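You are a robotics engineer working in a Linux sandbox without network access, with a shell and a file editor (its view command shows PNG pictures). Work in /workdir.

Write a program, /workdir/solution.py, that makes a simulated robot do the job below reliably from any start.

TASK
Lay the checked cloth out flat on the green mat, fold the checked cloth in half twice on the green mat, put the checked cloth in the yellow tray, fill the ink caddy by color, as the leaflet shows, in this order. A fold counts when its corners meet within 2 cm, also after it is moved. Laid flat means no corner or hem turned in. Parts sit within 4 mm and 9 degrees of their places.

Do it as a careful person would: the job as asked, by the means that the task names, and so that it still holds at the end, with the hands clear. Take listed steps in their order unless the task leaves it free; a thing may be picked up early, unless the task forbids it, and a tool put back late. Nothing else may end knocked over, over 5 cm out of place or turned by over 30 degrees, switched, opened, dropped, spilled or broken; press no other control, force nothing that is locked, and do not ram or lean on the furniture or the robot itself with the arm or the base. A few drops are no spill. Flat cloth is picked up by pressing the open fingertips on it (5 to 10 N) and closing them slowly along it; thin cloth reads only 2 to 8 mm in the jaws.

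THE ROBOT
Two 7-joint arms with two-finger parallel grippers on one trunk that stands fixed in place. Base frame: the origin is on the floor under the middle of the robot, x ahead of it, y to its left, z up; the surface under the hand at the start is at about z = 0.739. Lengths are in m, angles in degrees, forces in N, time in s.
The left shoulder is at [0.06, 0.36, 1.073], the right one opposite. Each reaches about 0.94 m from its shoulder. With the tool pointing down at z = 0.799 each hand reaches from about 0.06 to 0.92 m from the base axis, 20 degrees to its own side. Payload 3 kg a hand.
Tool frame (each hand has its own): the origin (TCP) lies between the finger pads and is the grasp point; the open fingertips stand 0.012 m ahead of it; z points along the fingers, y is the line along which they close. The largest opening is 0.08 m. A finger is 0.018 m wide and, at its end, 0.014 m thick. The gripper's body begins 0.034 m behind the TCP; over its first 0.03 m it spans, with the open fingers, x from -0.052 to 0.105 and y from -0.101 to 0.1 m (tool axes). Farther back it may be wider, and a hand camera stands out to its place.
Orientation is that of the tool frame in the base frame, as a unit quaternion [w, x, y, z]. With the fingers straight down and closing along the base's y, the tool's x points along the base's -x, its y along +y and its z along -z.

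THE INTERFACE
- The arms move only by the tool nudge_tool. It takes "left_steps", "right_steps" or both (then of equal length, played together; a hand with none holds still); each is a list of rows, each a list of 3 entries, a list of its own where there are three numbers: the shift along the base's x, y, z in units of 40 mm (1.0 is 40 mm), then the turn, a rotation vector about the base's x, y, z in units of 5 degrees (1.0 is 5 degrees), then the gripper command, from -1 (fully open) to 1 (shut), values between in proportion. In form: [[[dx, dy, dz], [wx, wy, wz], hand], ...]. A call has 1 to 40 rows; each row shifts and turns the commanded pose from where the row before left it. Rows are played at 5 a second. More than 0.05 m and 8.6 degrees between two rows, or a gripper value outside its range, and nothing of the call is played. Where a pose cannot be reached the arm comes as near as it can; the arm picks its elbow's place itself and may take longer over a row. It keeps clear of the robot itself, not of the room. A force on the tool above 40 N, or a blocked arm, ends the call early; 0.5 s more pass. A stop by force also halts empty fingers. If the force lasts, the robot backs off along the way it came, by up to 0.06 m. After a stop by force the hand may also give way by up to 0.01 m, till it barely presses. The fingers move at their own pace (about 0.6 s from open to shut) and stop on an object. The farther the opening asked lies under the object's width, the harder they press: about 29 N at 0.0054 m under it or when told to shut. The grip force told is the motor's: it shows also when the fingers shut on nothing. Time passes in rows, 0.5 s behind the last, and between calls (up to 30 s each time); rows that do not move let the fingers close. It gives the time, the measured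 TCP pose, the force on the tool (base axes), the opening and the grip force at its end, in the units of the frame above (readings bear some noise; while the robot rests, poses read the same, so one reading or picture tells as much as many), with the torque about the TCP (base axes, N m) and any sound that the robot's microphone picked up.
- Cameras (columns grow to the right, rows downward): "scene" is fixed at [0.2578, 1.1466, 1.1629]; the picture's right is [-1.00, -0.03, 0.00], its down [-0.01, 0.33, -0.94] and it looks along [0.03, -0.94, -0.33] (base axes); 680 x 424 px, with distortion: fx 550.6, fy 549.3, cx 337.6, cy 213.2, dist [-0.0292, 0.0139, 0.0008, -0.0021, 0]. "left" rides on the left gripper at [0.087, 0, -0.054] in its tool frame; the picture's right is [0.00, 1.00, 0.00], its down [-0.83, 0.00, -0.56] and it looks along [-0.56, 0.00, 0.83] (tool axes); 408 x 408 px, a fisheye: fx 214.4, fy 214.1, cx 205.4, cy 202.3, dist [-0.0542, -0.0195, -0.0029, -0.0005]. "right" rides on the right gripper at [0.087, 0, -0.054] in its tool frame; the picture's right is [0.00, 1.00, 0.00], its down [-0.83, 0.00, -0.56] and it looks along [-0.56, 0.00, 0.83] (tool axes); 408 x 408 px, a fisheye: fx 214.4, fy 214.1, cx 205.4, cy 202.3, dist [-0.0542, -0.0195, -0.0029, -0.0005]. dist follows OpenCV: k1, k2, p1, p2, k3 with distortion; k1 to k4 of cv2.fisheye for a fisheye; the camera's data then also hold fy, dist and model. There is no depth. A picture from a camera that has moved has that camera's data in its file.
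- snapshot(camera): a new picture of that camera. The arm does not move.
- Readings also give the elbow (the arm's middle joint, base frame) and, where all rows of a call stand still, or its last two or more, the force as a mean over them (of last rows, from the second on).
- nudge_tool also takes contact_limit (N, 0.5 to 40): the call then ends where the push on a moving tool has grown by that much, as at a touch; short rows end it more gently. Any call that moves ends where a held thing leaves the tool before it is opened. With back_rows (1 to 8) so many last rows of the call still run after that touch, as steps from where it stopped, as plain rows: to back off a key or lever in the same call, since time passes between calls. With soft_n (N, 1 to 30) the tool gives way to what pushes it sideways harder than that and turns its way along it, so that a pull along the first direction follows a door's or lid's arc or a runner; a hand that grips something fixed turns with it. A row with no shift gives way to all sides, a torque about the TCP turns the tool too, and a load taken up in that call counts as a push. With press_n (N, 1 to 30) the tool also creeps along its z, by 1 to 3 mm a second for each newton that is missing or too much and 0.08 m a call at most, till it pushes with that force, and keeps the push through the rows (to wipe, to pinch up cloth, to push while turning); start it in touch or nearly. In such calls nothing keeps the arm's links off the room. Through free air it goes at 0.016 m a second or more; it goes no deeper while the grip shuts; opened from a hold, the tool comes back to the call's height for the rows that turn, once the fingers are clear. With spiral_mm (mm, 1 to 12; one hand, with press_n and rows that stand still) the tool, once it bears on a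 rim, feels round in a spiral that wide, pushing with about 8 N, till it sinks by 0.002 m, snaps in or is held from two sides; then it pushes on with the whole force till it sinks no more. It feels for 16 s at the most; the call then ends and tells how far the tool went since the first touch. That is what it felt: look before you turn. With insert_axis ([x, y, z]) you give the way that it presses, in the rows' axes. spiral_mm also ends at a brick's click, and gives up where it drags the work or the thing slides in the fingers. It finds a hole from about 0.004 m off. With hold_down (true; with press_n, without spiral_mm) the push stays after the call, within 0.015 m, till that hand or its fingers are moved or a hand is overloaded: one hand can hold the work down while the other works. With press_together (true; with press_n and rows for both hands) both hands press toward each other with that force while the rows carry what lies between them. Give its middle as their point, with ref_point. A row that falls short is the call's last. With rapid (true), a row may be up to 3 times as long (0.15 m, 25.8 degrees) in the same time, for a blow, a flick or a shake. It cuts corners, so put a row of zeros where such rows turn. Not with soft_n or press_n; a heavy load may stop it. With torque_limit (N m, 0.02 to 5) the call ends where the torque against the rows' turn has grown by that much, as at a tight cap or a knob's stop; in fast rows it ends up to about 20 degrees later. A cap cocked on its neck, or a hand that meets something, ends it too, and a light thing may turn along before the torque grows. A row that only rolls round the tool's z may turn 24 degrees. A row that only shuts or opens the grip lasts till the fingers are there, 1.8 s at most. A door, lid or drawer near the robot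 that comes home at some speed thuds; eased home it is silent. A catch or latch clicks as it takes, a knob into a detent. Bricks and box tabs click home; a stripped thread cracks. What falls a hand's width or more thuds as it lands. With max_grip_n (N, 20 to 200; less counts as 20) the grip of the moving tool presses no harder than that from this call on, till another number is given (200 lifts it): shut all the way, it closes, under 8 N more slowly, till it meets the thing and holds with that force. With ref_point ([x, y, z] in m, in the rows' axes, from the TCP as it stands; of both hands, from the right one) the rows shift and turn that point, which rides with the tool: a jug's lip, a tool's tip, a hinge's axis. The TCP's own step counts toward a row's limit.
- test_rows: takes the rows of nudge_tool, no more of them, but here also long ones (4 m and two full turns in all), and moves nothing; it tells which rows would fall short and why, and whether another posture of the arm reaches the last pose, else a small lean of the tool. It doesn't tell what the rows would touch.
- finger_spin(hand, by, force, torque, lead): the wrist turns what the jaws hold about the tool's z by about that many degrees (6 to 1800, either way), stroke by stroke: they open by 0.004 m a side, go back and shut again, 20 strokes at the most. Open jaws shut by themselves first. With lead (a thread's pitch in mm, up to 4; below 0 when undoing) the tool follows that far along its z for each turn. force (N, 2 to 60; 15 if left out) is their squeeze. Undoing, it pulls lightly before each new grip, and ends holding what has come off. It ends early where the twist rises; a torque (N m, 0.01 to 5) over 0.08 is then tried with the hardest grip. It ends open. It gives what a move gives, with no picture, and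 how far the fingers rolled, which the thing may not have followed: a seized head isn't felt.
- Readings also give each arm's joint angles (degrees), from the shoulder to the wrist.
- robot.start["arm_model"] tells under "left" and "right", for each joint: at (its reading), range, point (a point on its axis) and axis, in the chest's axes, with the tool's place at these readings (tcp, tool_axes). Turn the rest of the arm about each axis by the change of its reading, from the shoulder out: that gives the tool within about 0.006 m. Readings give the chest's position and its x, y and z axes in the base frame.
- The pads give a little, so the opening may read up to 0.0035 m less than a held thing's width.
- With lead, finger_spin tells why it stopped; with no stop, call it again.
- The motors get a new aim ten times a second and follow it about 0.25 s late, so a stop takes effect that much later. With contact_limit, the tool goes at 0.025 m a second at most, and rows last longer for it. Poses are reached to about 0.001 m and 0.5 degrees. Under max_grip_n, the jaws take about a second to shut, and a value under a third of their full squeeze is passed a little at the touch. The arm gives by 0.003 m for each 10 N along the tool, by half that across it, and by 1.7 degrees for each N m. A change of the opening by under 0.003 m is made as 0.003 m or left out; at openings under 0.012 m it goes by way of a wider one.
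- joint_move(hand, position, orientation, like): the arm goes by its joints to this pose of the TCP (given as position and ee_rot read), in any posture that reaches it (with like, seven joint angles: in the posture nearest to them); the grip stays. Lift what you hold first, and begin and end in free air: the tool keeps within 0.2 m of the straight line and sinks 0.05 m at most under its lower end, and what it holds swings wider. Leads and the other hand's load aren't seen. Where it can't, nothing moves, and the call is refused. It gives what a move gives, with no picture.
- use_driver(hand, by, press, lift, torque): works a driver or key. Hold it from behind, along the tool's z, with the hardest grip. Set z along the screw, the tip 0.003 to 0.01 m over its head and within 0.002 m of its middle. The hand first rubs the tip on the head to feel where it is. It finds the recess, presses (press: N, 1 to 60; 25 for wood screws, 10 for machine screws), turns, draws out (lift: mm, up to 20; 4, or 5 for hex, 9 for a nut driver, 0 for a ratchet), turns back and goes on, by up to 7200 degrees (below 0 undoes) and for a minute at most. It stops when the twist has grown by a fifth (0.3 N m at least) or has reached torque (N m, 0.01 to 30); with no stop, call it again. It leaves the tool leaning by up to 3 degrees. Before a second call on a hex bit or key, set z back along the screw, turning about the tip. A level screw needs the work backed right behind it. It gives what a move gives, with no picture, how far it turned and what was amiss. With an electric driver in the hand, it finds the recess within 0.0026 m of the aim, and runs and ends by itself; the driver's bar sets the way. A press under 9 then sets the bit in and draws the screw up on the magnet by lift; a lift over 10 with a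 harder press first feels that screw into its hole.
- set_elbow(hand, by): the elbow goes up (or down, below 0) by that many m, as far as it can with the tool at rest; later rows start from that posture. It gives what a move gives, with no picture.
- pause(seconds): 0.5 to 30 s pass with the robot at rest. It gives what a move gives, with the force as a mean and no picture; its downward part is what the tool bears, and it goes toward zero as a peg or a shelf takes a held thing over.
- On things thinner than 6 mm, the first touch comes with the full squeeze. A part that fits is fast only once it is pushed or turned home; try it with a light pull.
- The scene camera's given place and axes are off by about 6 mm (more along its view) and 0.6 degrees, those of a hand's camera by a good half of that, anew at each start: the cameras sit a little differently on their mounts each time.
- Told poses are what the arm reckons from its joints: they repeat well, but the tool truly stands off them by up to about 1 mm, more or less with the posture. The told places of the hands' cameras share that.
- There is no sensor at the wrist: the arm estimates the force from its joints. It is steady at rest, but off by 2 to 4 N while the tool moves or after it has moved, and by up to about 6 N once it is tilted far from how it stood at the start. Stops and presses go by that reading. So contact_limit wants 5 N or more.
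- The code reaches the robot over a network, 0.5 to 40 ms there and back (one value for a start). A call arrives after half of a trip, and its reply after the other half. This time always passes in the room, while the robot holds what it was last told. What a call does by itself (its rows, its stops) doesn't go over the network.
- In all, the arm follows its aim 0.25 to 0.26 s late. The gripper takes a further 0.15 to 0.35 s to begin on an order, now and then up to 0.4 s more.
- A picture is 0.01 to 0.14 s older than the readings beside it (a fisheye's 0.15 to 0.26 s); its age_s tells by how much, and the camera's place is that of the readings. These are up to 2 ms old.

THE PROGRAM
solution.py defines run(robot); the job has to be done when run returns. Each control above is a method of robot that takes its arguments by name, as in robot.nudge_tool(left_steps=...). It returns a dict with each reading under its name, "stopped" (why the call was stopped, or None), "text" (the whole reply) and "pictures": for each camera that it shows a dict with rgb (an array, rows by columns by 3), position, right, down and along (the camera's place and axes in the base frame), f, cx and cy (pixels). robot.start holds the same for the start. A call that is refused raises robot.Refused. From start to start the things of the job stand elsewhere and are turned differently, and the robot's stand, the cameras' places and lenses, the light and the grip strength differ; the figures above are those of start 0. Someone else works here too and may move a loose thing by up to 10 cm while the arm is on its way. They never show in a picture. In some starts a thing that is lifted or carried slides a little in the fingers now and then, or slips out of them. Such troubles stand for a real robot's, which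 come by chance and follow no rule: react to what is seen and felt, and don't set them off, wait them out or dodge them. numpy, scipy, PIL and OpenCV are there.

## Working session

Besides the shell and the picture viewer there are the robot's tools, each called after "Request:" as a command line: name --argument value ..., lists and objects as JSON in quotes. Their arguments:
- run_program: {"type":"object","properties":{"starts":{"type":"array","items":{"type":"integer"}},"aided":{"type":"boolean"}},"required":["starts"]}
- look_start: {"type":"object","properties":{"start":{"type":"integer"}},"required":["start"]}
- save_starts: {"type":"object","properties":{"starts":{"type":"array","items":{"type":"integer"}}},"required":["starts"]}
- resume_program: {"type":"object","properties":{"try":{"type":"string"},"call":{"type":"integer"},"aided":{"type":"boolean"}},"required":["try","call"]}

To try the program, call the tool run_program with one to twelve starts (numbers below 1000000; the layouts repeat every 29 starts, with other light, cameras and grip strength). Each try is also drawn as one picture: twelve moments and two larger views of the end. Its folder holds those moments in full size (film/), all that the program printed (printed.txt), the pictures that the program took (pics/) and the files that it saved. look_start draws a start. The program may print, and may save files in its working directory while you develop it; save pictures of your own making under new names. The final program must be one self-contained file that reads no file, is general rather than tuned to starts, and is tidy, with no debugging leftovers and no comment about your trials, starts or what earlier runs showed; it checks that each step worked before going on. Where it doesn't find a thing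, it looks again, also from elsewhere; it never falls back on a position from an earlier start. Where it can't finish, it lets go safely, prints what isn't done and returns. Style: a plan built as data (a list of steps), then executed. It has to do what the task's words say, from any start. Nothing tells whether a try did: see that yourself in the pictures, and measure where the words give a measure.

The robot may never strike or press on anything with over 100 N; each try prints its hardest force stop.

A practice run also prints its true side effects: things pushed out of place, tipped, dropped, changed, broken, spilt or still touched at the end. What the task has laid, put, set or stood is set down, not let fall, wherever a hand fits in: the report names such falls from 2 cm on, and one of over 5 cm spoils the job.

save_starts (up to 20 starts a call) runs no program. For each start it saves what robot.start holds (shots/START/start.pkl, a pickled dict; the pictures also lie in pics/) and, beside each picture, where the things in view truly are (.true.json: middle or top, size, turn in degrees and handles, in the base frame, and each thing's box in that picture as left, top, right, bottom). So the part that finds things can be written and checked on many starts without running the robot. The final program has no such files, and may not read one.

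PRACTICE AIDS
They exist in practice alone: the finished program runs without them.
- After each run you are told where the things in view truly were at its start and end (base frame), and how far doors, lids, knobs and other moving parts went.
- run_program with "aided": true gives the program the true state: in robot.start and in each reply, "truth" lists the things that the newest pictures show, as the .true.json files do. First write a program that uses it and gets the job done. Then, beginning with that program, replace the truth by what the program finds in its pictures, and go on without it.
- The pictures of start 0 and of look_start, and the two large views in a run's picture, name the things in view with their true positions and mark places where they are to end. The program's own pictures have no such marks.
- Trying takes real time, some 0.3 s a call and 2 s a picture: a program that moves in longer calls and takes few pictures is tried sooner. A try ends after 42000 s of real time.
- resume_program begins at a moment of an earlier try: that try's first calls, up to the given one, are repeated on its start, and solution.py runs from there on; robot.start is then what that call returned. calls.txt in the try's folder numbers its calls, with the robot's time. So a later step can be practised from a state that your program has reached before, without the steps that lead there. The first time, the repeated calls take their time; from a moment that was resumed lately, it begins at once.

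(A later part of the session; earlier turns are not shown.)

```bash
cd /workdir && ls && wc -l src/*.py exp/*.py tools/* && cat src/00_head.py src/10_geometry.py src/20_camera.py
```

```text
__pycache__
exp
pics
runs
shots
solution.py
src
start0
tools
v
    29 src/00_head.py
   169 src/10_geometry.py
    73 src/20_camera.py
   108 src/30_arms.py
   212 src/40_table.py
    89 src/50_sight.py
   276 src/60_cloth.py
   144 exp/base0.py
    99 exp/dev.py
    30 exp/e1.py
    12 exp/e10.py
     5 exp/e11.py
    13 exp/e12.py
    21 exp/e13.py
     6 exp/e14.py
    18 exp/e15.py
    12 exp/e16.py
    15 exp/e17.py
    21 exp/e18.py
    17 exp/e19.py
    29 exp/e2.py
     3 exp/e20.py
    13 exp/e3.py
    22 exp/e4.py
    19 exp/e5.py
    16 exp/e6.py
    23 exp/e7.py
    13 exp/e8.py
    19 exp/e9.py
    41 exp/lib1.py
     5 tools/build.sh
    38 tools/common.py
     2 tools/lg.sh
    25 tools/sn.py
   956 tools/sol.py
     8 tools/t1.py
    11 tools/t2.py
    18 tools/t3.py
    17 tools/t4.py
    20 tools/t5.py
    16 tools/zm.py
  2683 total
"""Lay out, fold twice and stow the checked cloth, then fill the ink caddy by colour.

Lengths are in metres and angles in degrees, in the robot's base frame.
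"""
from dataclasses import dataclass, field
from itertools import product

import cv2
import numpy as np
from scipy import ndimage
from scipy.optimize import least_squares, minimize
from scipy.spatial import cKDTree
from scipy.spatial.transform import Rotation

HANDS = ("left", "right")
OTHER = {"left": "right", "right": "left"}
SIDE = {"left": 1.0, "right": -1.0}
UP = np.array([0.0, 0.0, 1.0])
ROUGH_TABLE_Z = 0.739
FULL_OPENING = 0.08
FINGERTIP = 0.013
FINGER_WIDTH = 0.018
FINGER_THICKNESS = 0.014


class Trouble(Exception):
    """Something did not go as it should."""


# ---------------------------------------------------------------- geometry

def unit(v):
    v = np.asarray(v, float)
    return v / max(np.linalg.norm(v), 1e-12)


def heading(angle):
    return np.array([np.cos(np.radians(angle)), np.sin(np.radians(angle))])


def angle_of(v):
    return float(np.degrees(np.arctan2(v[1], v[0])))


def wrap(angle, period=360.0):
    return (angle + period / 2) % period - period / 2


def left_of(v):
    return np.array([-v[1], v[0]])


def at(xy, z):
    """Points of the plan view, lifted to the height z."""
    xy = np.asarray(xy, float)[..., :2]
    return np.concatenate([xy, np.broadcast_to(np.asarray(z, float)[..., None], xy[..., :1].shape)], -1)


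def turn(axis, angle):
    return Rotation.from_rotvec(unit(axis) * np.radians(angle))


def facing(yaw, lean=0.0):
    """Fingers down with the camera behind them, seen along yaw; lean swings the fingertips ahead."""
    return turn(UP, yaw) * turn([0, 1, 0], 180.0 - lean)


@dataclass
class Pose:
    p: np.ndarray
    r: Rotation

    def shifted(self, shift):
        return Pose(self.p + shift, self.r)

    def raised(self, height):
        return self.shifted(UP * height)

    def turned(self, swing, pivot):
        return Pose(pivot + swing.apply(self.p - pivot), swing * self.r)

    def towards(self, other, share):
        swing = (other.r * self.r.inv()).as_rotvec()
        return Pose(self.p + (other.p - self.p) * share, Rotation.from_rotvec(swing * share) * self.r)

    def gap(self, other):
        """Distance and angle to another pose."""
        return np.linalg.norm(other.p - self.p), np.degrees((other.r * self.r.inv()).magnitude())

    @property
    def yaw(self):
        return wrap(angle_of(self.r.apply([0, 1, 0])) - 90.0)

    @property
    def tip(self):
        return self.p + self.r.apply(UP) * FINGERTIP


def on_tips(xy, z, r):
    """The pose that has the fingertips over xy and their lowest edge at the height z."""
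    edge = FINGER_WIDTH / 2 * abs(r.apply([1, 0, 0])[2])
    return Pose(at(xy, z + edge) - r.apply(UP) * FINGERTIP, r)


@dataclass
class Rect:
    """A rectangle in the plan view; size[0] lies along yaw."""
    centre: np.ndarray
    size: np.ndarray
    yaw: float

    @property
    def axes(self):
        return np.array([heading(self.yaw), heading(self.yaw + 90)])

    def world(self, local):
        return self.centre + np.asarray(local, float) @ self.axes

    def local(self, xy):
        return (np.asarray(xy, float)[..., :2] - self.centre) @ self.axes.T

    def corners(self):
        return self.world(np.array([[1, 1], [-1, 1], [-1, -1], [1, -1]]) * self.size / 2)

    def inset(self, xy):
        """How far points lie inside the rectangle; below 0 for those outside."""
        return (self.size / 2 - np.abs(self.local(xy))).min(-1)

    def seen_along(self, yaw):
        """The same rectangle, described by the side that runs most nearly along yaw."""
        quarters = round(wrap(yaw - self.yaw) / 90)
        return Rect(self.centre, self.size[::-1] if quarters % 2 else self.size, wrap(self.yaw + 90 * quarters))

    @staticmethod
    def around(points):
        centre, size, yaw = cv2.minAreaRect(np.asarray(points, np.float32) * 1000)
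        return Rect(np.array(centre) / 1000, np.array(size) / 1000, yaw)

    @staticmethod
    def along(outline):
        """The rectangle whose sides follow an outline best."""
        box = Rect.around(outline)

        def varied(v):
            return Rect(box.centre + v[:2] / 1000, box.size + v[2:4] / 1000, box.yaw + v[4])

        return varied(least_squares(lambda v: varied(v).inset(outline) * 1000, np.zeros(5), loss="soft_l1").x)


class Grid:
    """A raster over a rectangle of the plan view."""

    def __init__(self, rect, cell):
        self.rect, self.cell = rect, cell
        self.shape = tuple(np.round(rect.size / cell).astype(int))
        self.xy = self.world(np.stack(np.indices(self.shape), -1))

    def world(self, index):
        return self.rect.world((np.asarray(index) - (np.array(self.shape) - 1) / 2) * self.cell)

    def index(self, xy):
        return self.rect.local(xy) / self.cell + (np.array(self.shape) - 1) / 2

    def read(self, raster, xy):
        """The raster's values at points; 0 outside it."""
        index = self.index(xy)
        values = ndimage.map_coordinates(raster.astype(np.float32), index.reshape(-1, 2).T, order=1)
        return values.reshape(index.shape[:-1])

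    def disc(self, radius):
        across = 2 * max(1, round(radius / self.cell)) + 1
        return cv2.getStructuringElement(cv2.MORPH_ELLIPSE, (across, across))

    def grown(self, mask, radius):
        """The mask widened by radius, or narrowed where that is below 0."""
        operation = cv2.dilate if radius > 0 else cv2.erode
        return operation(mask.astype(np.uint8), self.disc(abs(radius)), borderValue=0) > 0

    def closed(self, mask, radius):
        return self.grown(self.grown(mask, radius), -radius)

    def opened(self, mask, radius):
        return self.grown(self.grown(mask, -radius), radius)

    def area(self, mask):
        return mask.sum() * self.cell ** 2

    def patches(self, mask, least_area):
        """The connected parts of a mask, the largest first."""
        labels, _ = ndimage.label(mask)
        sizes = np.bincount(labels.ravel())[1:] * self.cell ** 2
        return [labels == k + 1 for k in np.argsort(-sizes) if sizes[k] >= least_area]

    def outline(self, mask):
        contours, _ = cv2.findContours(mask.astype(np.uint8), cv2.RETR_EXTERNAL, cv2.CHAIN_APPROX_NONE)
        return self.world(max(contours, key=len)[:, 0, ::-1])


# ---------------------------------------------------------------- cameras

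class Picture:
    """A hand camera's picture. The mount corrects the camera's told place: a shift and a turn in its own axes."""
    WIDEST_RAY = 1.03
    BODY_SLOPE = 0.34
    FINGER_BOXES = ((0.011, -0.002, 0.017, -0.011, 0.015), (0.014, 0.001, 0.030, -0.040, -0.008))

    def __init__(self, data, tool, opening, mount):
        self.data, self.tool, self.opening = data, tool, opening
        self.rgb = np.asarray(data["rgb"], np.float32)
        self.focal = np.array([data["f"], data["fy"]])
        self.middle = np.array([data["cx"], data["cy"]])
        self.angles = np.linspace(0, 1.3, 400)
        self.radii = self.angles * np.polyval([*data["dist"][::-1], 1.0], self.angles ** 2)
        self.remount(mount)
        self.clear = self.unhidden_pixels()

    def remount(self, mount):
        told = Rotation.from_matrix(np.array([self.data[k] for k in ("right", "down", "along")]).T)
        self.eye = np.asarray(self.data["position"]) + told.apply(mount[:3])
        self.axes = (told * Rotation.from_rotvec(mount[3:])).as_matrix()

    def pixels(self, points):
        seen = (np.asarray(points) - self.eye) @ self.axes
        off_axis = np.maximum(np.hypot(seen[..., 0], seen[..., 1]), 1e-9)
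        radius = np.interp(np.arctan2(off_axis, seen[..., 2]), self.angles, self.radii, right=3.0)
        return self.middle + self.focal * seen[..., :2] * (radius / off_axis)[..., None]

    def rays(self, pixels):
        spread = (np.asarray(pixels, float) - self.middle) / self.focal
        radius = np.maximum(np.linalg.norm(spread, axis=-1, keepdims=True), 1e-9)
        angle = np.interp(radius, self.radii, self.angles)
        return np.concatenate([spread / radius * np.sin(angle), np.cos(angle)], -1) @ self.axes.T

    def on_level(self, pixels, z):
        rays = self.rays(pixels)
        return self.eye + rays * ((z - self.eye[2]) / np.minimum(rays[..., 2:], -1e-3))

    def unhidden_pixels(self):
        """The pixels inside the lens's circle that neither the fingers nor the gripper's body cover."""
        clear = np.zeros(self.rgb.shape[:2], np.uint8)
        radius = self.focal[0] * np.interp(self.WIDEST_RAY, self.angles, self.radii)
        cv2.circle(clear, tuple(np.round(self.middle).astype(int).tolist()), int(radius), 1, -1)
        for side, (half, inner, outer, back, front) in product((1, -1), self.FINGER_BOXES):
            box = np.array(list(product((-half, half), (inner, outer), (back, front))))
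            box[:, 1] = side * (box[:, 1] + self.opening / 2)
            corners = self.pixels(self.tool.p + self.tool.r.apply(box))
            cv2.fillConvexPoly(clear, cv2.convexHull(np.round(corners).astype(np.int32)), 0)
        rays = self.rays(np.stack(np.indices(clear.shape)[::-1], -1)) @ self.tool.r.as_matrix()
        clear[rays[..., 2] < -self.BODY_SLOPE * rays[..., 0]] = 0
        return clear

    def colours(self, points):
        """The colours seen at a 2-D array of points, and which of the points are in view."""
        pixels = self.pixels(points).astype(np.float32)
        return (cv2.remap(self.rgb, pixels, None, cv2.INTER_LINEAR, borderMode=cv2.BORDER_REPLICATE),
                cv2.remap(self.clear, pixels, None, cv2.INTER_NEAREST) > 0)


def plan_view(pictures, grid, z):
    """The level z as seen from above, each spot taken from the camera nearest to it."""
    rgb = np.zeros(grid.shape + (3,), np.float32)
    best = np.full(grid.shape, np.inf)
    points = at(grid.xy, z)
    for picture in pictures:
        colours, seen = picture.colours(points)
        distance = np.where(seen, np.linalg.norm(points - picture.eye, axis=-1), np.inf)
        rgb[distance < best] = colours[distance < best]
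        best = np.minimum(best, distance)
    return rgb, np.isfinite(best)
```

```bash
cd /workdir && cat src/30_arms.py src/40_table.py
```

```text
# ---------------------------------------------------------------- arms

class Arms:
    """Moves the two hands by absolute poses and openings, and takes their cameras' pictures."""
    ROW_TIME = 0.2
    WRIST_BACK, WRIST_ASIDE = 0.207, 0.088
    STRETCH_RANGE = (0.235, 0.712)

    def __init__(self, robot):
        self.robot = robot
        self.state = robot.start
        chest = np.array(robot.start["chest position"])
        self.shoulder = {h: chest + [0.06, 0.36 * SIDE[h], 0.0] for h in HANDS}
        self.asked_opening = {h: FULL_OPENING for h in HANDS}
        self.mount = {h: np.zeros(6) for h in HANDS}

    def pose(self, hand):
        w, x, y, z = self.state[hand + "_ee_rot"]
        return Pose(np.array(self.state[hand + "_position"]), Rotation.from_quat([x, y, z, w]))

    def opening(self, hand):
        return self.state[hand + "_opening"]

    def picture(self, hand):
        data = self.robot.snapshot(camera=hand)["pictures"][hand]
        return Picture(data, self.pose(hand), self.opening(hand), self.mount[hand])

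    def bearing(self, hand, xy):
        return angle_of(np.asarray(xy)[:2] - self.shoulder[hand][:2])

    def twist(self, hand, pose):
        """How far the wrist is rolled from the middle of its range."""
        return wrap(pose.yaw - self.bearing(hand, pose.p) + 45 * SIDE[hand])

    def reserve(self, hand, *poses):
        """How much reach is left at the worst of the poses; below 0 where one is out of reach."""
        least = np.inf
        for pose in poses:
            x, y, z = pose.r.inv().apply(self.shoulder[hand] - pose.p)
            stretch = np.hypot(np.hypot(x, y) - self.WRIST_ASIDE, z + self.WRIST_BACK)
            least = min(least, stretch - self.STRETCH_RANGE[0], self.STRETCH_RANGE[1] - stretch,
                        (152 - abs(self.twist(hand, pose))) * 0.004)
        return least

    def play(self, tracks, **options):
        """Plays a list of (pose, opening) for each hand, a row for each entry. Tells why it stopped, if it did."""
        rows = {}
        for hand, track in tracks.items():
            before = [self.pose(hand)] + [pose for pose, _ in track]
            rows[hand] = [[((pose.p - last.p) / 0.04).tolist(),
                           ((pose.r * last.r.inv()).as_rotvec(degrees=True) / 5).tolist(),
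                           float(np.clip(1 - 2 * opening / FULL_OPENING, -1, 1))]
                          for last, (pose, opening) in zip(before, track)]
            self.asked_opening[hand] = track[-1][1]
        for first in range(0, max(map(len, rows.values())), 40):
            steps = {hand + "_steps": rows[hand][first:first + 40] for hand in rows}
            self.state = self.robot.nudge_tool(**steps, **options)
            if self.state["stopped"]:
                break
        return self.state["stopped"]

    def between(self, hand, start, goal, share):
        """A pose on the way to the goal, with the wrist rolling the way round that its range allows."""
        roll = (self.twist(hand, goal) - self.twist(hand, start)
                + wrap(self.bearing(hand, goal.p) - self.bearing(hand, start.p)))
        if abs(wrap(goal.yaw - start.yaw)) < 20:
            roll = wrap(goal.yaw - start.yaw)
        pose = start.towards(Pose(goal.p, turn(UP, -roll) * goal.r), share)
        return Pose(pose.p, turn(UP, roll * share) * pose.r)

    def glide(self, goals, speed=0.2, opening=None, **options):
        """One straight move of each given hand, easing off at the end. Tells why it stopped, if it did."""
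        starts = {hand: self.pose(hand) for hand in goals}
        rows = 1.0
        for hand, goal in goals.items():
            distance, angle = starts[hand].gap(self.between(hand, starts[hand], goal, 0.1))
            rows = max(rows, 10 * distance / (speed * self.ROW_TIME), 10 * angle / 7.5)
        pace = np.ones(int(np.ceil(rows)))
        if speed > 0.06 and rows > 1:
            pace = np.r_[0.5, pace[1:], 0.45, 0.15]
        shares = np.cumsum(pace) / pace.sum()
        return self.play({hand: [(self.between(hand, starts[hand], goal, share),
                                  self.asked_opening[hand] if opening is None else opening) for share in shares]
                          for hand, goal in goals.items()}, **options)

    def move(self, goals, speed=0.2, opening=None, within=0.004):
        """Brings each given hand to its goal, or raises Trouble."""
        for _ in range(3):
            stopped = self.glide(goals, speed, opening)
            gaps = np.array([self.pose(hand).gap(goal) for hand, goal in goals.items()]).max(0)
            if gaps[0] <= within and gaps[1] <= 0.5 + 400 * within:
                return
            if stopped and "force" in stopped:
                raise Trouble("a hand met something on its way")
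        if gaps[0] > within + 0.006 or gaps[1] > 5:
            raise Trouble("a hand cannot reach its goal")

    def lift(self, hands, height, speed=0.15):
        self.move({hand: self.pose(hand).raised(height) for hand in hands}, speed, within=0.01)

    def set_opening(self, hands, opening, **options):
        return self.play({hand: [(self.pose(hand), opening)] for hand in hands}, **options)

    def touch_down(self, hand, goal, force=5.0, speed=0.015):
        """Goes slowly towards the goal until the hand meets something; tells whether it did."""
        return bool(self.glide({hand: goal}, speed, contact_limit=force))


# ---------------------------------------------------------------- colours

def greenness(rgb):
    red, green, blue = np.moveaxis(rgb, -1, 0)
    return np.where(green > 0.95 * blue, (green - red) / (green + red + 12), 0.0)


def redness(rgb):
    red, green, blue = np.moveaxis(rgb, -1, 0)
    return (red - green - np.maximum(green - blue, 0)) / (red + green + 12)


def yellowness(rgb):
    red, green, blue = np.moveaxis(rgb, -1, 0)
    return (np.minimum(red, green) - blue - 0.5 * np.abs(red - green)) / (green + blue + 12)


def blueness(rgb):
    red, green, blue = np.moveaxis(rgb, -1, 0)
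    return np.where(blue > green, (blue - red) / (blue + red + 12), 0.0)


def without_cast(rgb, bare_table):
    """The colours rescaled so that the bare table, which covers much of the given mask, is grey."""
    samples = rgb[bare_table]
    if len(samples) < 30:
        return rgb
    paleness = samples.min(1)
    pale = samples[paleness >= np.percentile(paleness, 60)]
    unclipped = pale[pale.max(1) < 250]
    white = np.median(unclipped if len(unclipped) > 0.2 * len(pale) else pale, 0) + 1
    return rgb * (white.mean() / white)


# ---------------------------------------------------------------- table and mat

MAT_SIZE = np.array([0.37, 0.41])
MAT_THICKNESS = 0.002


def rough_mat(pictures):
    """The mat's place from its green, or None where too little of it shows."""
    grid = Grid(Rect(np.array([0.62, 0.0]), np.array([1.0, 2.0]), 0.0), 0.005)
    green, other = np.zeros(grid.shape, bool), np.zeros(grid.shape, bool)
    for picture in pictures:
        rgb, seen = picture.colours(at(grid.xy, ROUGH_TABLE_Z))
        green |= seen & (greenness(rgb) > 0.15)
        other |= seen & ~grid.closed(redness(rgb) > 0.2, 0.02)
    patches = grid.patches(grid.opened(green, 0.01), 0.4 * MAT_SIZE.prod())
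    if not patches:
        return None
    votes = cv2.GaussianBlur(np.where(patches[0], 1.0, -1.0 * other), (0, 0), 1.0)
    spots = Grid(Rect(np.zeros(2), MAT_SIZE, 0.0), 0.005).xy
    box = Rect.around(grid.xy[patches[0]]).seen_along(0)

    def placed(v):
        return Rect(box.centre + v[:2] / 100, MAT_SIZE, box.yaw + v[2])

    return placed(minimize(lambda v: -grid.read(votes, placed(v).world(spots)).mean(), np.zeros(3),
                           method="Nelder-Mead", options={"initial_simplex": np.vstack([np.zeros(3), np.eye(3)])}).x)


def mat_edge_pixels(picture):
    """Where the mat's green meets the bare table, to a fraction of a pixel."""
    rgb = cv2.GaussianBlur(picture.rgb, (0, 0), 0.8)
    green = ndimage.binary_opening(greenness(rgb) > 0.13, iterations=2)
    spoilt = ndimage.binary_dilation((redness(rgb) > 0.2) | (picture.clear == 0), iterations=7)
    rim = np.argwhere(green & ~ndimage.binary_erosion(green) & ~spoilt)
    outward = -np.stack(np.gradient(ndimage.gaussian_filter(green * 1.0, 2.5)), -1)[tuple(rim.T)]
    outward /= np.maximum(np.linalg.norm(outward, axis=1, keepdims=True), 1e-9)
    steps = np.linspace(-3.5, 4.5, 17)
    profile = ndimage.map_coordinates(rgb[..., 0], (rim + steps[:, None, None] * outward).T, order=1)
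    dark, light = profile[:, :1], profile[:, -1:]
    rise = np.clip((profile - dark) / np.maximum(light - dark, 1), 0, 1)
    edge = rim + outward * (steps[-1] + 0.25 - 0.5 * rise.sum(1, keepdims=True))
    return edge[light[:, 0] > 1.8 * dark[:, 0], ::-1]


class Table:
    """Knows where the mat lies and how high, and brings the hands and their cameras about over it."""

    def __init__(self, arms):
        self.arms = arms
        self.mat = None
        self.mat_z = ROUGH_TABLE_Z + MAT_THICKNESS

    @property
    def z(self):
        return self.mat_z - MAT_THICKNESS

    def within_reach(self, hand, pose, reserve=0.02):
        """The pose, shifted along the line from the shoulder as little as it takes to reach it."""
        outward = at(heading(self.arms.bearing(hand, pose.p)), 0)
        options = [pose.shifted(outward * shift) for shift in sorted(np.arange(-0.5, 0.3, 0.01), key=abs)]
        return next((p for p in options if self.arms.reserve(hand, p) >= reserve), pose)

    def leaning(self, hand, spots, yaw, lean=0.0):
        """The orientation along yaw, as near to the given lean as lets the hand work at all the spots."""
        def reserve(r):
            poses = [on_tips(xy, self.mat_z + height, r) for xy in spots for height in (0.0, 0.1)]
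            return min(self.arms.reserve(hand, *poses), 0.012)

        return max((facing(yaw, lean + more) for more in sorted(range(-30, 31, 2), key=abs)), key=reserve)

    def rest_pose(self, hand, clear_of):
        """A place for an idle hand, up and well to its own side of the given point."""
        aside = np.clip(SIDE[hand] * clear_of[1] + 0.42, 0.30, 0.85)
        xy = np.array([0.38, SIDE[hand] * aside])
        return Pose(at(xy, self.z + 0.27), facing(self.arms.bearing(hand, xy)))

    def make_room(self, hand, xy):
        """Takes the other hand out of the way of work at xy."""
        other = OTHER[hand]
        now, rest = self.arms.pose(other), self.rest_pose(other, xy)
        if SIDE[other] * (rest.p[1] - now.p[1]) > 0.07:
            self.travel({other: rest})

    def travel(self, goals, opening=None, clearance=0.11, speed=0.24):
        """Takes hands to their goals, keeping that high over the table on the way."""
        def lifted(pose):
            return pose.raised(max(0.0, self.z + clearance - pose.p[2]))

        starts = {hand: self.arms.pose(hand) for hand in goals}
        if any(pose.p[2] < self.z + clearance - 0.01 for pose in starts.values()):
            self.arms.move({hand: lifted(pose) for hand, pose in starts.items()}, speed, within=0.01)
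        self.arms.move({hand: lifted(pose) for hand, pose in goals.items()}, speed, opening, within=0.008)
        if any(pose.p[2] < self.z + clearance for pose in goals.values()):
            self.arms.move(goals, min(speed, 0.15))

    def look_from(self, hand, pose):
        pose = self.within_reach(hand, pose)
        self.make_room(hand, pose.p)
        self.travel({hand: pose}, FULL_OPENING)
        return self.arms.picture(hand)

    def look_at(self, hand, xy, height, yaw=None, lean=-12.0):
        """A picture of the spot xy from about that height."""
        yaw = self.arms.bearing(hand, xy) if yaw is None else yaw
        r = facing(yaw, lean)
        eye = at(xy - heading(yaw) * 0.05 * height, self.z + height)
        return self.look_from(hand, Pose(eye - r.apply([0.087, 0.0, -0.054]), r))

    def nearer_hand(self, xy):
        return min(HANDS, key=lambda hand: abs(np.linalg.norm(xy - self.arms.shoulder[hand][:2]) - 0.45))

    def find_mat(self):
        arms = self.arms
        pictures = [arms.picture(hand) for hand in HANDS]
        for aside in (0.22, 0.6, None):
            self.mat = rough_mat(pictures)
            if self.mat is not None:
                return
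            if aside is not None:
                self.travel({h: Pose(np.array([0.45, aside * SIDE[h], 1.15]), facing(0)) for h in HANDS})
                pictures += [arms.picture(hand) for hand in HANDS]
        raise Trouble("the green mat is not to be seen")

    def survey(self):
        """Finds the mat, feels its height, and learns from its edges how the cameras sit on the hands."""
        self.find_mat()
        feeler = self.nearer_hand(self.mat.centre)
        views = {}
        for hand in (OTHER[feeler], feeler):
            bearing = self.arms.bearing(hand, self.mat.centre)
            views[hand] = [self.look_at(hand, self.mat.centre, height, bearing + swing * SIDE[hand], lean)
                           for height, swing, lean in ((0.24, 50, -20), (0.32, 0, -10), (0.18, -30, 5),
                                                       (0.22, -100, -15))]
        self.fit_cameras(views, height_felt=False)
        self.feel_mat(feeler, views[feeler])
        self.fit_cameras(views, height_felt=True)

    def feel_mat(self, hand, pictures):
        grid = Grid(self.mat, 0.005)
        rgb, _ = plan_view(pictures, grid, self.mat_z)
        room = ndimage.distance_transform_edt(np.pad(grid.closed(greenness(rgb) > 0.12, 0.005), 1))[1:-1, 1:-1]
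        spot = grid.world(np.unravel_index(room.argmax(), room.shape))
        pose = Pose(at(spot, self.mat_z + FINGERTIP), facing(self.arms.pose(hand).yaw))
        self.travel({hand: pose.raised(0.018)}, opening=0.02)
        if not self.arms.touch_down(hand, pose.raised(-0.02)):
            raise Trouble("the mat is not where it was seen")
        self.mat_z = self.arms.pose(hand).p[2] - FINGERTIP
        self.arms.lift([hand], 0.1)

    def fit_cameras(self, views, height_felt):
        edges = {hand: [mat_edge_pixels(picture) for picture in views[hand]] for hand in HANDS}
        mount_spread = np.array([0.004] * 3 + [0.007] * 3)

        def unpack(v):
            mat = Rect(self.mat.centre + v[:2] * 0.01, MAT_SIZE + v[4] * 0.001, self.mat.yaw + v[2])
            z = self.mat_z + (0.0 if height_felt else v[3] * 0.01)
            return mat, z, dict(zip(HANDS, v[5:].reshape(2, 6) * mount_spread))

        def misses(v):
            mat, z, mounts = unpack(v)
            out = []
            for hand in HANDS:
                for picture, pixels in zip(views[hand], edges[hand]):
                    picture.remount(mounts[hand])
                    points = picture.on_level(pixels, z)
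                    pixel_size = ((points - picture.eye) ** 2).sum(1) / (picture.eye[2] - z) / picture.focal[0]
                    out.append(mat.inset(points) / pixel_size)
            return np.concatenate(out)

        v = np.zeros(17)
        for gate, scale in ((15.0, 2.0), (2.0, 0.4)):
            near = np.abs(misses(v)) < gate
            if near.sum() < 600:
                raise Trouble("the mat's edges are not to be made out")
            v = least_squares(lambda v: np.r_[misses(v)[near], 0.3 * v], v, loss="soft_l1", f_scale=scale).x
        self.mat, self.mat_z, self.arms.mount = unpack(v)
```

```bash
cd /workdir && cat src/50_sight.py src/60_cloth.py
```

```text
# ---------------------------------------------------------------- seeing the cloth and the tray

CLOTH_SIDE = 0.302
CLOTH_THICKNESS = 0.0011
TRAY_SIDE = 0.195
TRAY_RIM = 0.028
TRAY_FLOOR = 0.004


def table_view(table, pictures, z, cell):
    """The mat and the table to its left in the plan view, in true colours: grid, colours and what is in view."""
    mat = table.mat
    grid = Grid(Rect(mat.world([0.125, 0.22]), np.array([0.65, 0.96]), mat.yaw), cell)
    rgb, seen = plan_view(pictures, grid, z)
    return grid, without_cast(rgb, seen & (mat.inset(grid.xy) < -0.01)), seen


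def tray_in(table, picture):
    """The tray's rim, fitted to those of its edges that nothing covers; None where too little of it shows."""
    grid, rgb, seen = table_view(table, [picture], table.z + TRAY_RIM, 0.002)
    patches = grid.patches(grid.opened(grid.closed(seen & (yellowness(rgb) > 0.1), 0.004), 0.004), 0.3 * TRAY_SIDE ** 2)
    if not patches:
        return None
    outline = grid.outline(patches[0])
    covered = grid.grown(~seen, 0.006) | grid.grown(grid.opened(redness(rgb) > 0.2, 0.002), 0.022)
    edges = outline[grid.read(covered, outline) < 0.5]
    box = Rect.around(outline)

    def placed(v):
        return Rect(box.centre + v[:2] / 1000, np.full(2, TRAY_SIDE), box.yaw + v[2])

    def misses(v):
        return 1000 * np.r_[placed(v).inset(edges), np.minimum(placed(v).inset(outline), 0)]

    tray = placed(least_squares(misses, np.zeros(3), loss="soft_l1").x)
    return tray if np.sum(np.abs(tray.inset(edges)) < 0.005) * grid.cell > 1.5 * TRAY_SIDE else None


class Sight:
    """The cloth as the pictures show it in the plan view."""

    def __init__(self, table, pictures, height=0.002):
        grid, rgb, seen = table_view(table, pictures, table.mat_z + height, 0.0015)
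        self.grid, self.seen, self.pictures = grid, seen, pictures
        yellow = grid.opened(seen & (yellowness(rgb) > 0.1), 0.006)
        self.laundry = grid.opened(seen & (blueness(rgb) > 0.1) & (table.mat.inset(grid.xy) < -0.005), 0.004)
        red = np.where(seen, redness(rgb), 0.0)
        checks = grid.opened(red > 0.2, 0.002)
        checked = grid.closed((red > 0.07) & grid.grown(checks, 0.012), 0.014)
        inset = table.mat.inset(grid.xy)
        mask = seen & (greenness(rgb) < 0.1) & (checked | (inset > 0.005)) & ~yellow & ~self.laundry
        patches = grid.patches(grid.opened(mask, 0.003) & grid.grown(checks, 0.03), 0.003)
        if not patches:
            raise Trouble("the cloth is not to be seen")
        self.mask = ndimage.binary_fill_holes(patches[0])
        self.area = grid.area(self.mask)
        self.middle = grid.xy[self.mask].mean(0)
        self.outline = grid.outline(self.mask)
        self.edges = self.outline[grid.read(grid.grown(seen, -0.005), self.outline) > 0.5]
        self.rect = Rect.along(self.outline).seen_along(table.mat.yaw)

    def extent(self, frame, aside):
        """Where the cloth begins and ends along the frame's first axis, that far aside of it."""
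        local = frame.local(self.outline)
        band = local[np.abs(local[:, 1] - aside) < 0.012, 0]
        if not (np.any(band < 0) and np.any(band > 0)):
            raise Trouble("the cloth does not lie as it should")
        return np.median(band[band < 0]), np.median(band[band > 0])

    def corner_gaps(self):
        """How far the cloth stays from each corner of its rectangle."""
        return cKDTree(self.outline).query(self.rect.corners())[0]

    def follow(self, frame, outline):
        """Where a frame has gone, judged by a part of the outline that was seen with it before."""
        local, edges = frame.local(outline), cKDTree(self.edges)

        def moved(v):
            return Rect(frame.centre + v[:2] / 1000, frame.size, frame.yaw + v[2] / 2)

        def misses(v):
            return np.r_[edges.query(moved(v).world(local))[0] * 1000, 0.1 * v]

        v = np.zeros(3)
        for scale in (6.0, 1.5):
            v = least_squares(misses, v, loss="cauchy", f_scale=scale).x
        return moved(v)


# ---------------------------------------------------------------- handling the cloth

@dataclass
class Bite:
    """How the fingers take cloth at an edge."""
    width: float
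    outside: float
    roll: float
    least: float


PLEAT = Bite(width=0.044, outside=-0.004, roll=0.0, least=0.001)
TWO_LAYERS = Bite(width=0.052, outside=0.005, roll=1.5, least=0.0026)
SPINE = Bite(width=0.034, outside=0.005, roll=3.5, least=0.0026)


class Fingers:
    """What the fingers do to cloth: pinch, pat, slide and let go."""
    HOVER = 0.028

    def __init__(self, table):
        self.table, self.arms = table, table.arms

    def at_edge(self, edge, inward, r, bite):
        """The pose for a bite at a point of an edge, rolled so that the outer finger comes down to the mat."""
        pose = on_tips(edge + inward * (bite.width / 2 - bite.outside), self.table.mat_z, r)
        return pose.turned(turn(np.cross(at(inward, 0), UP), bite.roll), pose.tip)

    def hover(self, poses, opening, clearance=0.09):
        self.table.travel({hand: pose.raised(self.HOVER) for hand, pose in poses.items()}, opening, clearance)

    def land(self, poses):
        self.arms.move({hand: pose.raised(0.009) for hand, pose in poses.items()}, 0.05)
        for hand, pose in poses.items():
            if not self.arms.touch_down(hand, pose.raised(-0.012)):
                raise Trouble("the fingers met no surface")

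    def pinch(self, poses, width, inward=(0.0, 0.0)):
        """Presses the open fingers on the cloth and closes them along it. Given inward, the inner one stays put."""
        self.land(poses)
        for _ in range(4):
            openings = np.linspace(width, 0.0, int(width / 0.0039) + 2).repeat(2)
            tracks = {hand: [(Pose(self.arms.pose(hand).p + at(inward, 0) * (width - opening) / 2, pose.r), opening)
                             for opening in openings] for hand, pose in poses.items()}
            if not self.arms.play(tracks, press_n=8):
                break
            width = max(self.arms.opening(hand) for hand in poses)
        self.arms.move({hand: self.arms.pose(hand).raised(0.01) for hand in poses}, 0.05, opening=0.0)

    def holding(self, hands, least=PLEAT.least):
        return all(self.arms.opening(hand) >= least for hand in hands)

    def carry(self, paths):
        """Takes the held cloth along a list of poses for each hand."""
        while self.arms.play({hand: [(pose, 0.0) for pose in path] for hand, path in paths.items()}):
            hand, path = next(iter(paths.items()))
            reached = int(np.argmin([self.arms.pose(hand).gap(pose)[0] for pose in path]))
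            if not self.holding(paths) or reached == len(path) - 1:
                break
            paths = {hand: path[reached + 1:] for hand, path in paths.items()}
        if not self.holding(paths):
            raise Trouble("the cloth slipped from the fingers")

    def draw(self, goals, speed=0.1):
        self.arms.move(goals, speed, within=0.008)
        if not self.holding(goals):
            raise Trouble("the cloth slipped from the fingers")

    def unpleat(self, hands):
        """Lets go with the fingers pressed down, so that they draw the pleat apart again."""
        poses = {hand: self.arms.pose(hand) for hand in hands}
        self.land({hand: on_tips(pose.tip, self.table.mat_z, pose.r) for hand, pose in poses.items()})
        self.arms.play({hand: [(self.arms.pose(hand), opening) for opening in np.arange(0.012, 0.06, 0.005)]
                        for hand in hands}, press_n=3)
        self.arms.lift(hands, self.HOVER)

    def pat(self, hand, spots, yaw, layers, opening=0.02, floor=None):
        """Presses the cloth flat at each of the spots."""
        floor = self.table.mat_z if floor is None else floor
        r = self.table.leaning(hand, spots, yaw)
        poses = [on_tips(xy, floor + layers * CLOTH_THICKNESS - 0.001, r) for xy in spots]
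        self.hover({hand: poses[0]}, opening, clearance=0.04)
        track = []
        for last, pose in zip(poses[:1] + poses, poses):
            shares = np.linspace(0, 1, int(np.ceil(last.gap(pose)[0] / 0.04)) + 1)[1:]
            track += [last.towards(pose, share).raised(self.HOVER) for share in shares]
            track += [pose.raised(height) for height in (0.024, 0.014, 0.005, 0.0, 0.0, 0.0, 0.016, self.HOVER)]
        self.arms.play({hand: [(pose, opening) for pose in track]})

    def slide(self, hand, start, goal, swing):
        """Presses on the cloth at start and slides it to the goal, turning it by swing on the way."""
        r = self.table.leaning(hand, [start, goal], self.arms.bearing(hand, goal))
        pose = on_tips(start, self.table.mat_z, turn(UP, -swing / 2) * r)
        self.table.make_room(hand, goal)
        self.hover({hand: pose}, FULL_OPENING)
        self.land({hand: pose})
        pose = self.arms.pose(hand)
        rows = int(max(np.linalg.norm(goal - start) / 0.008, abs(swing) / 3, 3))
        self.arms.play({hand: [(pose.turned(turn(UP, swing * share), pose.tip).shifted(at(goal - start, 0) * share),
                                FULL_OPENING) for share in np.r_[0, np.linspace(0, 1, rows + 1)]]}, press_n=5)
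        self.arms.lift([hand], self.HOVER)


class Cloth:
    """The steps of the job that concern the cloth."""
    HOME = np.array([-0.014, 0.03])

    def __init__(self, table):
        self.table, self.arms, self.fingers = table, table.arms, Fingers(table)

    def look(self, spots, height=0.22, thickness=0.002, hand=None):
        hand = hand or self.table.nearer_hand(np.mean(spots, 0))
        return Sight(self.table, [self.table.look_at(hand, xy, height, self.table.mat.yaw) for xy in spots], thickness)

    def look_at_mat(self):
        return self.look(self.table.mat.world(self.HOME + [[0.04, 0.0]]), 0.27)

    def is_flat(self, sight):
        return sight.rect.size.min() > CLOTH_SIDE - 0.012 and sight.corner_gaps().max() < 0.013

    def contact_with_laundry(self, sight):
        """The part of the cloth's outline that touches the laundry beside it."""
        return sight.outline[sight.grid.read(sight.grid.grown(sight.laundry, 0.008), sight.outline) > 0.5]

    def strip_off_laundry(self, sight):
        """One finger holds the laundry back while the other draws the cloth away from it."""
        table = self.table
        away = -sight.rect.axes[1]
        spot = self.contact_with_laundry(sight).mean(0) + away * 0.035
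        hand = table.nearer_hand(spot)
        pose = on_tips(spot, table.z, table.leaning(hand, [spot], sight.rect.yaw))
        pose = pose.turned(turn(np.cross(UP, at(away, 0)), 7), pose.tip)
        table.travel({hand: pose.raised(0.055)}, 0.0)
        self.arms.touch_down(hand, pose.raised(-0.005))
        pose = self.arms.pose(hand)
        self.arms.play({hand: [(pose.shifted(at(away, 0.06) * opening / 2), opening)
                               for opening in np.r_[0, 0, np.arange(0.012, 0.081, 0.004)]]}, press_n=8)
        self.arms.lift([hand], 0.07)

    def draw_onto_mat(self, sight):
        """Takes the spread cloth behind its leading corner and draws it over the mat's edge."""
        table, mat, grid = self.table, self.table.mat, sight.grid
        corner = sight.rect.world(sight.rect.size * [0.5, -0.5])
        diagonal = np.array([-1.0, 1.0]) @ sight.rect.axes
        usable = grid.grown(sight.mask, -0.06) & (np.abs(mat.inset(grid.xy)) > 0.036)
        tray = tray_in(table, sight.pictures[0])
        if tray:
            usable &= tray.inset(grid.xy) < -0.05
        spots = grid.xy[usable]
        spot = spots[np.linalg.norm(spots - corner - 0.085 * diagonal, axis=1).argmin()]
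        trail = corner + diagonal * CLOTH_SIDE / 2 - spot
        goal = mat.world(self.HOME) - turn(UP, -12).apply(at(trail, 0))[:2]
        bend = mat.world([mat.local(goal)[0] + 0.02, mat.local(spot)[1] - 0.16])
        hand = table.nearer_hand(spot)
        r = table.leaning(hand, [spot, bend, goal], sight.rect.yaw - 45)
        pose = on_tips(spot, table.z, r)
        table.make_room(hand, goal)
        self.fingers.hover({hand: pose}, PLEAT.width)
        self.fingers.pinch({hand: pose}, PLEAT.width)
        for xy, height, lean in ((spot, 0.035, 15), ((spot + bend) / 2, 0.035, 15), (bend, 0.02, 5), (goal, 0.01, 0)):
            self.fingers.draw({hand: on_tips(xy, table.mat_z + height, r * turn([0, 1, 0], -lean))})
        self.fingers.unpleat([hand])
        self.fingers.pat(hand, [goal + diagonal * d for d in (0.0, -0.02, -0.04)], mat.yaw - 45, 1, 0.0)

    def lay_flat(self):
        mat = self.table.mat
        sight = self.look([mat.world([-0.02, 0.38])], 0.3)
        for _ in range(3):
            if len(self.contact_with_laundry(sight)) * sight.grid.cell < 0.02:
                break
            self.strip_off_laundry(sight)
            sight = self.look([mat.world([-0.02, 0.38])], 0.3)
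        self.draw_onto_mat(sight)
        sight = self.look_at_mat()
        home = mat.world(self.HOME)
        self.fingers.slide(self.table.nearer_hand(home), sight.rect.centre, home, mat.yaw - sight.rect.yaw)

    def fold(self, sight, piece, grips, bite, hem):
        """Carries the piece's hind edge onto its front edge. Grips give each hand's offset, yaw and lean."""
        table, fingers = self.table, self.fingers
        ahead = piece.axes[0]
        starts, ends, upright = {}, {}, {}
        for hand, (aside, yaw, lean) in grips.items():
            hind, front = sight.extent(piece, aside)
            upright[hand] = table.leaning(hand, piece.world([[hind, aside], [front - hem, aside]]), yaw, lean)
            starts[hand] = fingers.at_edge(piece.world([hind, aside]), ahead, upright[hand], bite)
            ends[hand] = [front - hem, aside]
        fingers.hover(starts, bite.width)
        fingers.pinch(starts, bite.width, ahead)
        if not fingers.holding(grips, bite.least):
            raise Trouble("the fingers did not catch the edge")
        starts = {hand: self.arms.pose(hand) for hand in grips}

        def arcs(frame, shares):
            paths = {}
            for hand in grips:
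                end = on_tips(frame.world(ends[hand]), table.mat_z + 0.01, turn(UP, frame.yaw - piece.yaw) * upright[hand])
                paths[hand] = [starts[hand].towards(end, (1 - np.cos(angle)) / 2).raised(0.09 * np.sin(angle))
                               for angle in np.pi * shares]
            return paths

        fingers.carry(arcs(piece, np.arange(1, 14) / 24))
        lying = sight.outline[piece.local(sight.outline)[:, 0] > 0.06]
        moved = Sight(table, [self.arms.picture(hand) for hand in grips]).follow(piece, lying)
        fingers.carry(arcs(moved, np.arange(14, 25) / 24))
        self.unroll_hem(grips, moved.axes[0], hem)
        return moved

    def unroll_hem(self, hands, ahead, hem):
        """Opens the fingers forwards and strokes the turned-back hem over with the hind one."""
        ahead = at(ahead, 0)
        tracks = {}
        for hand in hands:
            pose = self.arms.pose(hand)
            end = pose.turned(turn(np.cross(ahead, UP), 12), pose.tip).shifted(ahead * (hem + 0.002))
            tracks[hand] = [(pose.shifted(ahead * shift), opening) for shift, opening in ((0, 0.02), (0.004, 0.028))]
            tracks[hand] += [(pose.towards(end, share), 0.036) for share in np.r_[0.12, 0.12, np.linspace(0.12, 1, 9)]]
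        self.arms.play(tracks)
        self.arms.lift(hands, 0.05)

    def fold_once(self):
        sight = self.look_at_mat()
        if not self.is_flat(sight):
            raise Trouble("the cloth does not lie flat")
        piece = sight.rect
        grips = {hand: (0.086 * SIDE[hand], piece.yaw - 90 * SIDE[hand], 10.0) for hand in HANDS}
        self.table.travel({hand: on_tips(piece.world([-0.1, 0.17 * SIDE[hand]]), self.table.z + 0.13, facing(yaw, lean))
                           for hand, (_, yaw, lean) in grips.items()})
        piece = self.fold(sight, piece, grips, PLEAT, hem=0.063)
        hand = self.table.nearer_hand(piece.centre)
        self.table.make_room(hand, piece.world([0, -0.1 * SIDE[hand]]))
        across = np.linspace(-0.12, 0.12, 4) * SIDE[hand]
        spots = [[0.016, y] for y in across[::-1]] + [[0.14, y] for y in across]
        self.fingers.pat(hand, piece.world(spots), piece.yaw, 2)

    def fold_again(self):
        mat = self.table.mat
        sight = self.look(mat.world(self.HOME + [[0.075, -0.12], [0.075, 0.12]]), 0.2, 0.004)
        piece = sight.rect.seen_along(mat.yaw - 90)
        hand = self.table.nearer_hand(piece.centre)
        piece = self.fold(sight, piece, {hand: (0.0, piece.yaw + 90, 0.0)}, TWO_LAYERS, hem=0.058)
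        spots = [[0.03, y] for y in (-0.055, 0.0, 0.055)] + [[0.125, y] for y in (-0.06, 0.0, 0.06)]
        self.fingers.pat(hand, piece.world(spots), piece.yaw + 90, 4)

    def find_tray(self, hand):
        table = self.table
        spot = table.mat.world([0.15, 0.34])
        for height in (0.3, 0.22):
            tray = tray_in(table, table.look_at(hand, spot, height, table.mat.yaw))
            spot = tray.centre
        return tray

    def stow(self):
        table, fingers, mat = self.table, self.fingers, self.table.mat
        hand = table.nearer_hand(mat.world([0.1, 0.17]))
        tray = self.find_tray(hand).seen_along(mat.yaw + 90)
        sight = self.look([mat.world(self.HOME + [0.075, -0.03])], 0.2, 0.006, hand)
        packet = sight.rect.seen_along(mat.yaw + 90)
        hind, spine = sight.extent(packet, 0.0)
        hanging = spine - hind - SPINE.width + SPINE.outside
        r = table.leaning(hand, [packet.centre, tray.centre], packet.yaw - 90)
        pose = fingers.at_edge(packet.world([spine, 0.0]), -packet.axes[0], r, SPINE)
        fingers.hover({hand: pose}, SPINE.width)
        fingers.pinch({hand: pose}, SPINE.width, -packet.axes[0])
        r = turn(UP, tray.yaw - packet.yaw) * r
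        floor, end = table.z + TRAY_FLOOR, hanging - 0.073
        fingers.draw({hand: self.arms.pose(hand).shifted(at(packet.axes[0] * 0.03, 0.06))})
        for along, height in ((-0.15, 0.085), (-0.07, 0.085), (end - 0.03, 0.04), (end, 0.006)):
            fingers.draw({hand: on_tips(tray.world([along, 0.0]), floor + height, r)}, 0.08)
        pose = self.arms.pose(hand)
        self.arms.play({hand: [(pose.shifted(at(tray.axes[0], 0) * (opening / 2 - 0.004)), opening)
                               for opening in (0.012, 0.018, 0.024, 0.03)]})
        self.arms.lift([hand], 0.05)
        self.look([tray.centre], 0.2, 0.008, hand)
```

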